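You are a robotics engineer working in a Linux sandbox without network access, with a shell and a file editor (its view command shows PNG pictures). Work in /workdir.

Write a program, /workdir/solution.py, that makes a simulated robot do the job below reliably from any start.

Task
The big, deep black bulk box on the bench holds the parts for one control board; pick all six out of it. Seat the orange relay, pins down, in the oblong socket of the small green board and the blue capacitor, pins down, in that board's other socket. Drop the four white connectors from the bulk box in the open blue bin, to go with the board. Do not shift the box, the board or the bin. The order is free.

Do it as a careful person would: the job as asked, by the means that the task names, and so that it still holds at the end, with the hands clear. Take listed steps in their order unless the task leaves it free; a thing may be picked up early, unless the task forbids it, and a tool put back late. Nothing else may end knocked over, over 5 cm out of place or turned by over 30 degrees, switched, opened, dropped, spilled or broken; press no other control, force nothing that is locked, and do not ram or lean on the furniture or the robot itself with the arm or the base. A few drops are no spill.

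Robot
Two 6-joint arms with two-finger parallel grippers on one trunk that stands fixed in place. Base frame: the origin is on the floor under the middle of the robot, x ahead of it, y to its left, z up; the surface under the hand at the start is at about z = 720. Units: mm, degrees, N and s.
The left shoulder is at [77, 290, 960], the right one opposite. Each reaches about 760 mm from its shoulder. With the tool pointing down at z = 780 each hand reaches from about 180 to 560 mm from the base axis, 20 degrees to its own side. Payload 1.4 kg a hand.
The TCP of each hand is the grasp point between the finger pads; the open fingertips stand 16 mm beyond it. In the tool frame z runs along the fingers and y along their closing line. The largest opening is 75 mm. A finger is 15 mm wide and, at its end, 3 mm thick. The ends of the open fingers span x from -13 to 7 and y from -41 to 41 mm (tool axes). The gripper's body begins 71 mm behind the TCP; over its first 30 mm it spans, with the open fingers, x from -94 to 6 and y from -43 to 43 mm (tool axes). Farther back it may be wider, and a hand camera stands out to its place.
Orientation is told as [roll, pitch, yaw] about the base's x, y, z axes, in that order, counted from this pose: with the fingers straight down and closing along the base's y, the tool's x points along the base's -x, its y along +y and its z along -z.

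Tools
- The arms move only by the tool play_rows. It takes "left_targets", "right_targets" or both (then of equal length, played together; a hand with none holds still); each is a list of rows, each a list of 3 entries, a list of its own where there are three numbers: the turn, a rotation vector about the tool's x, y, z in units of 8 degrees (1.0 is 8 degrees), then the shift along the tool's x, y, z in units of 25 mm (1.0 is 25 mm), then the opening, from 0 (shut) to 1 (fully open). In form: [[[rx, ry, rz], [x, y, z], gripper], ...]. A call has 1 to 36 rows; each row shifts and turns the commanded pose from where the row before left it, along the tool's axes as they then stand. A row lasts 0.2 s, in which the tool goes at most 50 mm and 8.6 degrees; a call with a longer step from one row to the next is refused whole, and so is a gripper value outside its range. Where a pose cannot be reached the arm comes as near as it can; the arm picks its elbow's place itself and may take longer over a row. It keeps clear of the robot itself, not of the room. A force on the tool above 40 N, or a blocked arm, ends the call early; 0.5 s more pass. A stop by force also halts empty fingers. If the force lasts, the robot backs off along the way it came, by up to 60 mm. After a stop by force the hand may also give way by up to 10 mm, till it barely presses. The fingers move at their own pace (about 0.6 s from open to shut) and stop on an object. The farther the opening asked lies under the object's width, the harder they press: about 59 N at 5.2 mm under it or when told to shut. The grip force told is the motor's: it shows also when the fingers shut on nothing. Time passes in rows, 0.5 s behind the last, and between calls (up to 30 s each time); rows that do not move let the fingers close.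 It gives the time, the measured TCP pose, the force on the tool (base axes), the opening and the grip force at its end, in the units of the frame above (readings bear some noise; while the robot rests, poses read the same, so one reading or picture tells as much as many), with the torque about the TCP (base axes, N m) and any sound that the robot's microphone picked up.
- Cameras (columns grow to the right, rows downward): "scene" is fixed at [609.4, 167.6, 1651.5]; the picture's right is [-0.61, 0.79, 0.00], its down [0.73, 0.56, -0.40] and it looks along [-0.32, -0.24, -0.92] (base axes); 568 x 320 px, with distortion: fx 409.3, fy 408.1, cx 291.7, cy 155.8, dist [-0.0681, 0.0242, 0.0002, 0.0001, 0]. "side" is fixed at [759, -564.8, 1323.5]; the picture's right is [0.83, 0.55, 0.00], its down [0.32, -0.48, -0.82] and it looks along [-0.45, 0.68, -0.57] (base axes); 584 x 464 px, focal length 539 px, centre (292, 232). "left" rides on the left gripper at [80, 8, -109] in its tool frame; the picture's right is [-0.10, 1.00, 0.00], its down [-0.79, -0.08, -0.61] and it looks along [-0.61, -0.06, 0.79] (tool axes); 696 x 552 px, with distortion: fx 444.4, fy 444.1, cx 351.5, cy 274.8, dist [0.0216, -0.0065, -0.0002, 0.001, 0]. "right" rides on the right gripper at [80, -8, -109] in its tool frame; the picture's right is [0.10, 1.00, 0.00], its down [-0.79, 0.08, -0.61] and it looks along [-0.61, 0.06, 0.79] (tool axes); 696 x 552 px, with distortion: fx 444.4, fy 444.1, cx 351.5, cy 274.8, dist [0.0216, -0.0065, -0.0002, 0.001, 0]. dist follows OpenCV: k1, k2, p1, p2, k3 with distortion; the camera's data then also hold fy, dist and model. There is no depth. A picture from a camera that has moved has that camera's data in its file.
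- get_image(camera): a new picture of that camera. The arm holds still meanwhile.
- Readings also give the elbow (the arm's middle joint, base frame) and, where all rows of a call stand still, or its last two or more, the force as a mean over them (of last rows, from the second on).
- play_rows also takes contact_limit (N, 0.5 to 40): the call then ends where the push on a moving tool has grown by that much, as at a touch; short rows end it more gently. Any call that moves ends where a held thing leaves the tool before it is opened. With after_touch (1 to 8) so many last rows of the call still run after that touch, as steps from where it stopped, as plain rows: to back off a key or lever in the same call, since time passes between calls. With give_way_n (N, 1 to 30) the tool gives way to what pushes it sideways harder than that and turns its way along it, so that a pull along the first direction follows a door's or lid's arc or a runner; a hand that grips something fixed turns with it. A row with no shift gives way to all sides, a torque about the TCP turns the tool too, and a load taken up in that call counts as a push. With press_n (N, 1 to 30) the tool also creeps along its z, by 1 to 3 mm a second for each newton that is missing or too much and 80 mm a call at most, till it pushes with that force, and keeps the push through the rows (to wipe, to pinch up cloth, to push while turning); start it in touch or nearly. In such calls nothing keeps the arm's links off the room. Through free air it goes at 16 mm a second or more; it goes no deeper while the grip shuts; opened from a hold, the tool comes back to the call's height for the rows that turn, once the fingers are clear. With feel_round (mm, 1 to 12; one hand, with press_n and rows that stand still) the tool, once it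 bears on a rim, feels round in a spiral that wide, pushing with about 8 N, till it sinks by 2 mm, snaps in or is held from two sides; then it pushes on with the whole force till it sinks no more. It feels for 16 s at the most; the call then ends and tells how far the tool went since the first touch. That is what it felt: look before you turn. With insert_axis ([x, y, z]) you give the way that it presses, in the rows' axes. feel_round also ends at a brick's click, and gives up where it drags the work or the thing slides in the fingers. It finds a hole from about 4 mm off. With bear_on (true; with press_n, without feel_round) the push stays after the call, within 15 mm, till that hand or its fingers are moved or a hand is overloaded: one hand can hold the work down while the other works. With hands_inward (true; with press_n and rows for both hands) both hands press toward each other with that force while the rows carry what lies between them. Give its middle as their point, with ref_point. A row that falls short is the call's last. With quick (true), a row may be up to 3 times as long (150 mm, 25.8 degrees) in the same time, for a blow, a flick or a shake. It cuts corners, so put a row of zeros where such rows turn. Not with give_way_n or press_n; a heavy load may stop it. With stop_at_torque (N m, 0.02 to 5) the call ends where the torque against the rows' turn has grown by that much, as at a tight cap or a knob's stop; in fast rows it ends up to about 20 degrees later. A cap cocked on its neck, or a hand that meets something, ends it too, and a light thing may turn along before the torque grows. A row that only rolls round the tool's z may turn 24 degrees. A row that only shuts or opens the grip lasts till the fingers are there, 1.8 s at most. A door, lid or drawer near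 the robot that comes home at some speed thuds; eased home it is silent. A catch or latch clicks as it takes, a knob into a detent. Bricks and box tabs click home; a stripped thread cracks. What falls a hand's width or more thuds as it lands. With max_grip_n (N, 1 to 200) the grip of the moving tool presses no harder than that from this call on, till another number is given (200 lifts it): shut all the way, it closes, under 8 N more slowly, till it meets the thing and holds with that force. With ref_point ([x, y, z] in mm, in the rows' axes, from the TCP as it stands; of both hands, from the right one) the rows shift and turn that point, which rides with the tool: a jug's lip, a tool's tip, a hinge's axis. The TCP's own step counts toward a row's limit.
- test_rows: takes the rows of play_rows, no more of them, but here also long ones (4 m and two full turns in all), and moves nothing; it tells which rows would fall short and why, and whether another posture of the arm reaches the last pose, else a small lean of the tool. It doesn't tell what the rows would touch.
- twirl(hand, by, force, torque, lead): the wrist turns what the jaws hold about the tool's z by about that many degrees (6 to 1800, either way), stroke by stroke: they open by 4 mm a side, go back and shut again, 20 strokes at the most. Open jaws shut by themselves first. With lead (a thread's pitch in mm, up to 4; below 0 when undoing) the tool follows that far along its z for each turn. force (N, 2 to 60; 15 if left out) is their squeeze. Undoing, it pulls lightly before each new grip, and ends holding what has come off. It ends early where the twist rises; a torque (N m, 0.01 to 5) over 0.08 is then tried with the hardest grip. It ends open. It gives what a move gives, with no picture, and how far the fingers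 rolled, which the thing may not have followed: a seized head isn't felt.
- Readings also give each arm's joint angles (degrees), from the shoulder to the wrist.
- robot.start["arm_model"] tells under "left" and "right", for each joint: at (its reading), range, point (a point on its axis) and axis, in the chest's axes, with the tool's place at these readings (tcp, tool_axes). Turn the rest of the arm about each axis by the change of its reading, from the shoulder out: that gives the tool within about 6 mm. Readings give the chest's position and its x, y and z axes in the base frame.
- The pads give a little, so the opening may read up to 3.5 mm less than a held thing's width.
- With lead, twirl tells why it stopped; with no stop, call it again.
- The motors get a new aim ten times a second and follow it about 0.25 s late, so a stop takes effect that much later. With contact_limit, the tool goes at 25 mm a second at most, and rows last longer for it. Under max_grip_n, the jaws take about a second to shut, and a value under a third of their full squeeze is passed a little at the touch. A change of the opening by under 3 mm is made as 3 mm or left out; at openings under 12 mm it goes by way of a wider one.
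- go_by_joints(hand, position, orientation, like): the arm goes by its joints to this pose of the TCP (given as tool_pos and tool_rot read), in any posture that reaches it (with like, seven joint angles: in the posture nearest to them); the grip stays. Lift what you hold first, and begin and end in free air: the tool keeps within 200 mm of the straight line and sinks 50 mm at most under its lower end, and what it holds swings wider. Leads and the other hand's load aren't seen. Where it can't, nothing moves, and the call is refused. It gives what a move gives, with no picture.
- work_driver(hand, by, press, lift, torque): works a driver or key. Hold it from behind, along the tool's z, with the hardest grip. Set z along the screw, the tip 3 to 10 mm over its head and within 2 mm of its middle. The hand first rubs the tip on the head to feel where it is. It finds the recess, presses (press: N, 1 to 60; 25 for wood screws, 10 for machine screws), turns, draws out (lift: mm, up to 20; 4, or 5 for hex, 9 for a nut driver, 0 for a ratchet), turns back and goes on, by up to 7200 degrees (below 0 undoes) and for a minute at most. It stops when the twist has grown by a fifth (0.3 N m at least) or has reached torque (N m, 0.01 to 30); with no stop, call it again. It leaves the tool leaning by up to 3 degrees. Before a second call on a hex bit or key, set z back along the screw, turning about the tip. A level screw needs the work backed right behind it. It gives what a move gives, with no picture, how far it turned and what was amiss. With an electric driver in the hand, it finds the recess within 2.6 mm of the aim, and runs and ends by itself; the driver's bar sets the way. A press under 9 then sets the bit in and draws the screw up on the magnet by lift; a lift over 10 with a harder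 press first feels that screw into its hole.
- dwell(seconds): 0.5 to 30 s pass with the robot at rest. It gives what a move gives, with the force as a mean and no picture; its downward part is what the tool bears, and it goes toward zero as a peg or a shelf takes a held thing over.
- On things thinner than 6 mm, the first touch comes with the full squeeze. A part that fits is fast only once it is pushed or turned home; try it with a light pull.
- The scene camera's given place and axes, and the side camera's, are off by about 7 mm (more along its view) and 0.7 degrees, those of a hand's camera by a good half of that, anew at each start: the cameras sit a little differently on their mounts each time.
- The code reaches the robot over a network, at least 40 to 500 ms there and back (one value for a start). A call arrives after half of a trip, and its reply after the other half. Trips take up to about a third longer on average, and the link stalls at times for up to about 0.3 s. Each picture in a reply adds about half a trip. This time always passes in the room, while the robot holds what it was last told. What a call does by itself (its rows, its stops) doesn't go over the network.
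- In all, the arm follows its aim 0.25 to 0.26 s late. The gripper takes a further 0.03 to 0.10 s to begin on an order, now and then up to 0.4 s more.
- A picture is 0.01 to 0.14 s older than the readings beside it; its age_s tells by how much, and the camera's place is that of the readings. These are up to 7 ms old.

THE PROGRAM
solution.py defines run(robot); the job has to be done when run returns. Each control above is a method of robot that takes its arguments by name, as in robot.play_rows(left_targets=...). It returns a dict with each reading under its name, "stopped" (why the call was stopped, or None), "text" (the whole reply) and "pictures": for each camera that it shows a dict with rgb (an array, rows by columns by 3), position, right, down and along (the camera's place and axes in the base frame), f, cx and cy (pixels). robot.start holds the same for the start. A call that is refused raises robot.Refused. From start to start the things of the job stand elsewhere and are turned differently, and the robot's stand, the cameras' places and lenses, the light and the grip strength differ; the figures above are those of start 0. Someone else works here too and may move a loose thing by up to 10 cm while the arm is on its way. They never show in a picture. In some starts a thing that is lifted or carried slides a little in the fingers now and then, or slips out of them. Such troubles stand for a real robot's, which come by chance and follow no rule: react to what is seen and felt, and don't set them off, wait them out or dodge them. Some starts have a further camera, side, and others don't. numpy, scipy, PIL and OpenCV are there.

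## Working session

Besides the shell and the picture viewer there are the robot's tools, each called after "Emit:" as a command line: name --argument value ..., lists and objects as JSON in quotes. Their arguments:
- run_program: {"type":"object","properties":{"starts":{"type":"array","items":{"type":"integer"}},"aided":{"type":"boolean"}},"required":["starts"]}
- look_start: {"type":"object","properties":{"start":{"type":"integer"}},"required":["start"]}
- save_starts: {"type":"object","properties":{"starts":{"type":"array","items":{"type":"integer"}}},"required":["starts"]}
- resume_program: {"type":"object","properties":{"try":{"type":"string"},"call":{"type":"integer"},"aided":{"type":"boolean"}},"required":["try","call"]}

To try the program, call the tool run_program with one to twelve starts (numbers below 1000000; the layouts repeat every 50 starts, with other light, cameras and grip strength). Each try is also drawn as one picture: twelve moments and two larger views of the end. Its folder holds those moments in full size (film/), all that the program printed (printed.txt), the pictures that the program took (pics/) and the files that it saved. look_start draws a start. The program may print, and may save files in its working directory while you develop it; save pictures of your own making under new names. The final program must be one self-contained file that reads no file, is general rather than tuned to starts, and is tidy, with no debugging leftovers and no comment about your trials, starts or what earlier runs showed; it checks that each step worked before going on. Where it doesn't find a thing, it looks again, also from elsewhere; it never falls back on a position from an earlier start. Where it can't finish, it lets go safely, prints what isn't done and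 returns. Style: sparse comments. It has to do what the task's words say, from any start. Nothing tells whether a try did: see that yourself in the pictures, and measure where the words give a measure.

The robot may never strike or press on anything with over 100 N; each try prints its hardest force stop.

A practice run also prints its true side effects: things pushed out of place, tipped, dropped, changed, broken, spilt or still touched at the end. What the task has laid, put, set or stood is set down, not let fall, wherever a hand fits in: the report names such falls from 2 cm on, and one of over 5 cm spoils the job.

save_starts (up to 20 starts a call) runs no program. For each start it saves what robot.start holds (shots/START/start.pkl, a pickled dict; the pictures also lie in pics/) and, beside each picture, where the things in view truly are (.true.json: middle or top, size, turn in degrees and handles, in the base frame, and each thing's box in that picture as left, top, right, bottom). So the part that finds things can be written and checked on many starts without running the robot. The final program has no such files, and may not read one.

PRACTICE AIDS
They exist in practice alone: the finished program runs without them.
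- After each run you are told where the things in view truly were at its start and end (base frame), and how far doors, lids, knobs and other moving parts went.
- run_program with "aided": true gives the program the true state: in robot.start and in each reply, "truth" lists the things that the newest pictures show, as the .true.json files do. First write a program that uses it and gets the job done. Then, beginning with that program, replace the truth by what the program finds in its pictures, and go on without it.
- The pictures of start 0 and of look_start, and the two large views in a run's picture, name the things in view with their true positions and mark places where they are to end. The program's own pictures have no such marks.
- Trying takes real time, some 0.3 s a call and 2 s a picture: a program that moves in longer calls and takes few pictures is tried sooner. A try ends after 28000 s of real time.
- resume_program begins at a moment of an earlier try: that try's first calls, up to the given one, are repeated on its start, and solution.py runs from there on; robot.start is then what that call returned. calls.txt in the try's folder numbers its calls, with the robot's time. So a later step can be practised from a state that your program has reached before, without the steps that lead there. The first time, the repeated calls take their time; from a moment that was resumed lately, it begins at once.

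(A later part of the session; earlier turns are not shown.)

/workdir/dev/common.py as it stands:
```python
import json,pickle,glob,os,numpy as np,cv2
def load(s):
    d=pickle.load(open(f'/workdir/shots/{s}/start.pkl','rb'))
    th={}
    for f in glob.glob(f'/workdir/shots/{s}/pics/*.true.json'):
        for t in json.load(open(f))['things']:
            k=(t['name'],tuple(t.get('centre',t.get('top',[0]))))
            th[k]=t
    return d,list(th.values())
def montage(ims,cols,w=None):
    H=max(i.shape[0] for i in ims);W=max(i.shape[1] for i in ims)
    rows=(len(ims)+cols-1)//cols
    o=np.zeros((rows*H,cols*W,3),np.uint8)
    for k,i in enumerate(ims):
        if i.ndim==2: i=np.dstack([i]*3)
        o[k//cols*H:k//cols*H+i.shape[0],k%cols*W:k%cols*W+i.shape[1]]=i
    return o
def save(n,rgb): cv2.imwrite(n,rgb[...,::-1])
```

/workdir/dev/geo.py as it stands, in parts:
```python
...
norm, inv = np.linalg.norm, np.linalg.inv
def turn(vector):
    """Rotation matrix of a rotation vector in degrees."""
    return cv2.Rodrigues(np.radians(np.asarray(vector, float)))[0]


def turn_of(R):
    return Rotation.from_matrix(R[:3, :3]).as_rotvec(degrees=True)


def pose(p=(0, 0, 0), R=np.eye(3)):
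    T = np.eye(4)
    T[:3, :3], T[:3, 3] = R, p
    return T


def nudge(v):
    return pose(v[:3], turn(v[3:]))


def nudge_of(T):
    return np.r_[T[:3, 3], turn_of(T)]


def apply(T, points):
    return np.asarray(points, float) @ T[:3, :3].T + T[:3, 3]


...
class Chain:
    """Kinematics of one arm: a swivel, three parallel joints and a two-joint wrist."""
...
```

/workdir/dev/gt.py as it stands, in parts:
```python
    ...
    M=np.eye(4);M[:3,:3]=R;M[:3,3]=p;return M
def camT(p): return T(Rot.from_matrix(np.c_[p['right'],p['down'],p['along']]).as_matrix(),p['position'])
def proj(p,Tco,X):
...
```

View /tmp/a.png

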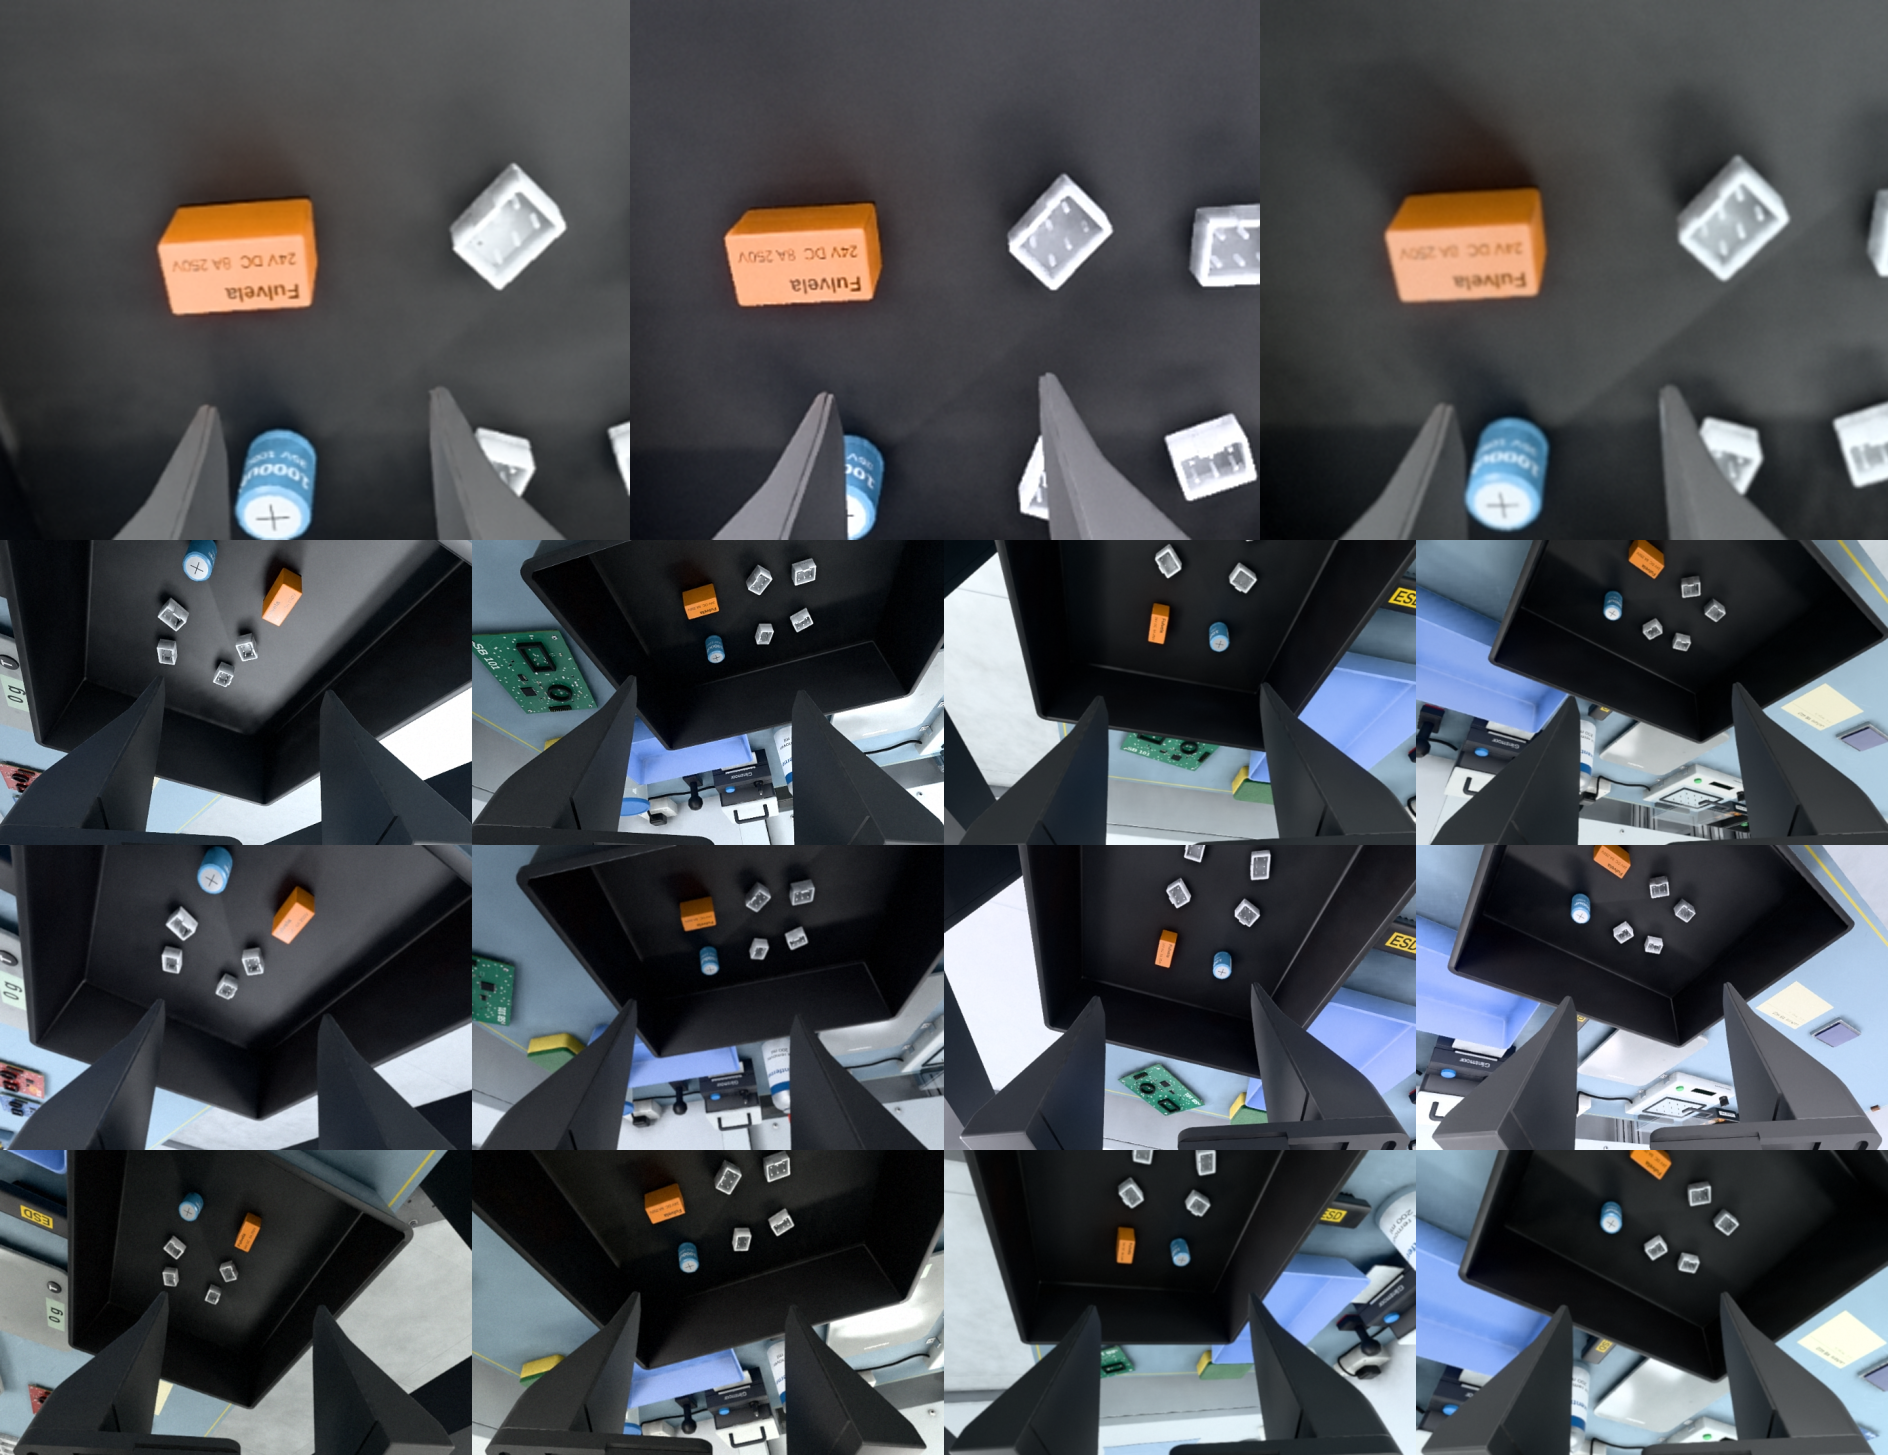

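```bash
cd /workdir/dev; cat > vis0.py <<'E'
from geo import *

def block(size, low, high, at=(0, 0), bevel=0.0):
    a, b = size[0] / 2, size[1] / 2
    corner = {(a - bevel, b), (a, b - bevel)}
    return np.array([[at[0] + i * x, at[1] + j * y, z] for z in {low, high} for x, y in corner for i in (-1, 1) for j in (-1, 1)])


def drum(radius, low, high, at=(0, 0), sides=24):
    t = (np.arange(sides) + 0.5) * 2 * np.pi / sides
    return np.array([[at[0] + radius * np.cos(a), at[1] + radius * np.sin(a), z] for z in {low, high} for a in t])


def sample(image, uv):
    uv = uv.astype(np.float32)
    out = cv2.remap(image, uv if uv.ndim == 3 else uv[None], None, cv2.INTER_LINEAR)
    return out if uv.ndim == 3 else out[0]


class View:
    def __init__(self, picture):
        self.K = np.array([[picture["f"], 0, picture["cx"]], [0, picture.get("fy", picture["f"]), picture["cy"]], [0, 0, 1]])
        rgb = np.asarray(picture["rgb"], np.float32)
        self.shape = rows, columns = rgb.shape[:2]
        maps = cv2.initUndistortRectifyMap(self.K, np.array(picture.get("dist", np.zeros(5)), float), None, self.K, (columns, rows), cv2.CV_32FC1)
        rgb = cv2.remap(rgb, *maps, cv2.INTER_CUBIC, borderMode=cv2.BORDER_REPLICATE).clip(0, 255)
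        grey = rgb[int(0.78 * rows)::2, columns // 5:-columns // 5:2].reshape(-1, 3) + 4
        cast = np.median(grey / grey.mean(axis=1, keepdims=True), axis=0)
        self.rgb = cv2.GaussianBlur(rgb / (1 + (cast - 1) * (1 - (rgb / 255) ** 3)), (0, 0), 0.6)
        self.told = pose(picture["position"], turn(turn_of(np.c_[picture["right"], picture["down"], picture["along"]])))
        self.free = np.ones(self.shape, np.float32)

    def project(self, points):
        return points[..., :2] / np.maximum(points[..., 2:], 1e-3) * np.diag(self.K)[:2] + self.K[:2, 2]

FINGER_EDGES = ([(6, 12.7, -25), (6, 7.7, -12.5), (6, 3.1, 13.9)], [(5, 0, 16), (-4.7, 0, 16), (-20, 0, -0.9), (-39.7, 1.5, -22.8)])

def find_mount(views, mount, width):
    tensor = 0
    for view in views:
        gx, gy = (cv2.Sobel(view.rgb, -1, *d, scale=1 / 8) for d in ((1, 0), (0, 1)))
        t = np.dstack([(gx * gx).sum(2), 2 * (gx * gy).sum(2), (gy * gy).sum(2)])
        tensor = tensor + t / (t[..., :1] + t[..., 2:] + 30) ** 0.7
    ends = [np.linspace(a, b, int(norm(np.subtract(a, b)) / 2) + 2) for line in FINGER_EDGES for a, b in zip(line, line[1:])]
    ends = np.concatenate([np.stack([e[:-1], e[1:]], 1) for e in ends]) + Y * width / 2
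    ends = apply(inv(mount), np.concatenate([ends, ends * [1, -1, 1]]))
    tx, ty = np.diff(view.project(ends), axis=1)[:, 0].T
    across = np.c_[ty * ty, -tx * ty, tx * tx] / (tx * tx + ty * ty)[:, None]

    def score(points):
        return (sample(tensor, view.project(points)) * across).sum(-1).mean(-1)

    points, lateral = ends.mean(axis=1), np.arange(-14, 14, 0.4)
    grid = np.stack(np.meshgrid(lateral, lateral, [0]), -1).reshape(-1, 3)
    depths = np.arange(-14, 14.1)
    scores = np.array([score(points + (grid + Z * depth)[:, None]) for depth in depths])
    k, best = np.unravel_index(scores.argmax(), scores.shape)
    middle = pose(points.mean(axis=0))
    first = np.r_[grid[best] + Z * depths[k], 0, 0, 0]
    cost = lambda v: 0.02 * v[3:] @ v[3:] - score(apply(middle @ nudge(v) @ inv(middle), points)) / scores.max()
    from scipy.optimize import minimize
    v = minimize(cost, first, method="Nelder-Mead", options=dict(initial_simplex=first + 0.3 * np.eye(7, 6), xatol=0.01)).x
    return mount @ inv(middle @ nudge(v) @ inv(middle)), scores.max()


def outline(view, T, shapes, free):
    found = []
    for k,(corners, tint) in enumerate(shapes):
        corners = corners[apply(T, corners)[:, 2] > 30]
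        if len(corners) < 3:
            continue
        uv = view.project(apply(T, corners))
        ring = cv2.convexHull(uv.astype(np.float32), returnPoints=False).ravel()
        ring = np.r_[ring, ring[0]]
        step = np.diff(uv[ring], axis=0)
        length = norm(step, axis=1) + 1e-9
        way = np.r_[0, np.cumsum(length)]
        place = np.interp(np.arange(1, way[-1], max(2.5, way[-1] / 300)), way, np.arange(len(ring)))
        i, part = place.astype(int), (place % 1)[:, None]
        found.append(np.c_[corners[ring[i]] * (1 - part) + corners[ring[i + 1]] * part,
                           step[i, ::-1] * [1, -1] / length[i, None], np.tile(tint, (len(i), 1)),np.full(len(i),k)])
    found = np.concatenate(found)
    seen = sample(free, view.project(apply(T, found[:, :3]))) > 0.99
    return found[seen, :3], found[seen, 3:5], found[seen, 5:8], seen.mean(), found[seen,8]

def edges(view, uv, normals, tints, reach):
    steps = np.arange(-reach - 1.5, reach + 1.6, 0.5)
    profile = (sample(view.rgb, uv[:, None] + steps[:, None] * normals[:, None]) * tints[:, None]).sum(-1)
    fall, steps = (profile[:, :-4] + profile[:, 1:-3] - profile[:, 3:-1] - profile[:, 4:]) / 3, steps[3:-3]
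    a, b, c = fall[:, :-2], fall[:, 1:-1], fall[:, 2:]
    peak = b * (b > a) * (b >= c)
    k = np.arange(len(uv)), (peak * np.exp(-(steps / reach) ** 2 / 2)).argmax(axis=1)
    return steps[k[1]] + np.clip(0.25 * (c - a)[k] / (np.abs(2 * b - a - c)[k] + 1e-6), -.25, .25), peak[k]

def fit(view, T, shapes, prior, reaches=(6, 3, 2, 2), free=None):
    start = T
    for reach in reaches:
        points, normals, tints, seen,_ = outline(view, T, shapes, view.free if free is None else free)
        if len(points) < 12:
            return None
        P = apply(T, points)
        offset, strength = edges(view, view.project(P), normals, tints, reach)
        pull = np.c_[normals, -(normals * P[:, :2]).sum(1) / P[:, 2]] * view.K[0, 0] / P[:, 2:] @ T[:3, :3]
        J = np.c_[pull, np.radians(np.cross(points, pull))]
        trust = np.clip(strength / 4 - 0.5, 0, 1)
        sigma2 = 0.09 * max(1, len(points) / (10 * len(shapes)))
        v = np.zeros(6)
        for scale in np.geomspace(reach, reach / 5, 5):
            weight = trust / (1 + ((offset - J @ v) / scale) ** 2) / sigma2 / (reach / 2) ** 2
            info = J.T @ (J * weight[:, None])
            v = np.linalg.solve(info + prior, J.T @ (weight * offset) - prior @ nudge_of(inv(start) @ T))
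        T = T @ nudge(v)
    return T, info, np.mean(trust * (abs(offset - J @ v) < 1)), seen
E
cat > t3.py <<'E'
from vis0 import *
from common import *
import time
np.set_printoptions(precision=2,suppress=True,sign=' ',floatmode='fixed',linewidth=200)
for s in (1,9,18):
    st,L=pickle.load(open(f'../runs/007_start{s}/log.pkl','rb'))
    for h in('right','left'):
        c=Chain(st['arm_model'][h],np.array([0,0,960.]));v=View(st['pictures'][h]);C=inv(c.tool)@v.told
        V=[View(l[2]) for l in L if l[0]==h and l[1]>70]
        for vs in([v],V[:3],V[3:6]):
            t=time.time();m,sc=find_mount(vs,C,75);print(s,h,apply(inv(m),[0,0,10])-apply(inv(C),[0,0,10]),turn_of(inv(C)@m),round(sc,2),round(time.time()-t,1))
for h in('right','left'):
    E=[];Cs=[]
    for s in range(40):
        st=load(s)[0]
        c=Chain(st['arm_model'][h],np.array([0,0,960.]));v=View(st['pictures'][h]);C=inv(c.tool)@v.told;Cs.append(nudge_of(C))
        m,sc=find_mount([v],C,75);E.append(np.r_[apply(C@inv(m),[0,0,10])-[0,0,10],sc])
    print(np.mean(E,0),np.std(E,0),np.abs(E).max(0),np.min(E,0),np.mean(Cs,0),np.std(Cs,0))
E
python3 t3.py
```

```text
1 right [ 2.26 -2.71 -4.89] [ 0.10  0.28 -0.04] 8.12 0.9
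1 right [ 2.14 -2.42 -5.02] [ 0.49  0.08  0.03] 32.02 0.8
1 right [ 2.12 -2.48 -5.11] [ 0.36 -0.04  0.07] 24.4 0.8
1 left [-0.35 -0.36 -2.88] [ 0.21 -0.01 -0.34] 9.0 0.7
1 left [-0.47 -0.42 -2.79] [ 0.28 -0.18 -0.19] 21.85 0.8
1 left [-0.36 -0.27 -2.83] [ 0.35  0.16 -0.27] 26.89 0.8
9 right [ 1.84  5.03 -3.65] [ 0.54 -0.18 -0.30] 7.74 0.7
9 right [ 1.93  5.42 -4.03] [ 0.66 -0.14 -0.48] 31.69 0.7
9 right [ 1.96  5.14 -3.92] [ 0.49 -0.03 -0.44] 20.02 0.7
9 left [-3.09 -2.85  3.44] [ 0.40  0.02 -0.10] 9.91 0.7
9 left [-3.08 -2.79  3.41] [ 0.40  0.08 -0.07] 24.0 0.7
9 left [-3.10 -2.74  3.35] [ 0.33  0.04 -0.07] 28.5 0.7
18 right [ 1.75 -2.51  4.68] [ 0.23  0.33  0.15] 6.45 0.7
18 right [ 1.69 -2.26  4.44] [ 0.21 -0.17  0.17] 32.58 0.7
18 right [ 1.79 -2.37  4.56] [ 0.30  0.21  0.11] 24.18 0.7
18 left [-4.93  0.04  1.65] [ 0.29 -0.46 -0.26] 8.46 0.7
18 left [-4.87 -0.02  1.82] [ 0.17 -0.09 -0.22] 25.79 0.7
18 left [-4.95 -0.05  1.74] [ 0.07 -0.37 -0.20] 20.3 0.8
[-0.32 -0.05 -0.32  8.02] [ 2.98  2.15  4.12  1.04] [  5.77   5.66   8.52  10.29] [-5.77 -5.48 -8.18  5.73] [  80.23   -7.81 -108.72  -30.55  -27.73   81.11] [ 0.48  0.48  0.15  0.06  0.05  0.05]
[ 0.28  0.12 -0.26  9.32] [ 3.81  2.71  5.07  0.82] [ 11.45   6.32  10.97  11.59] [-10.93  -6.32 -10.97   7.46] [  79.91    7.70 -109.34  -28.42  -31.38   91.78] [ 0.71  0.58  0.67  0.06  0.05  0.05]
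```

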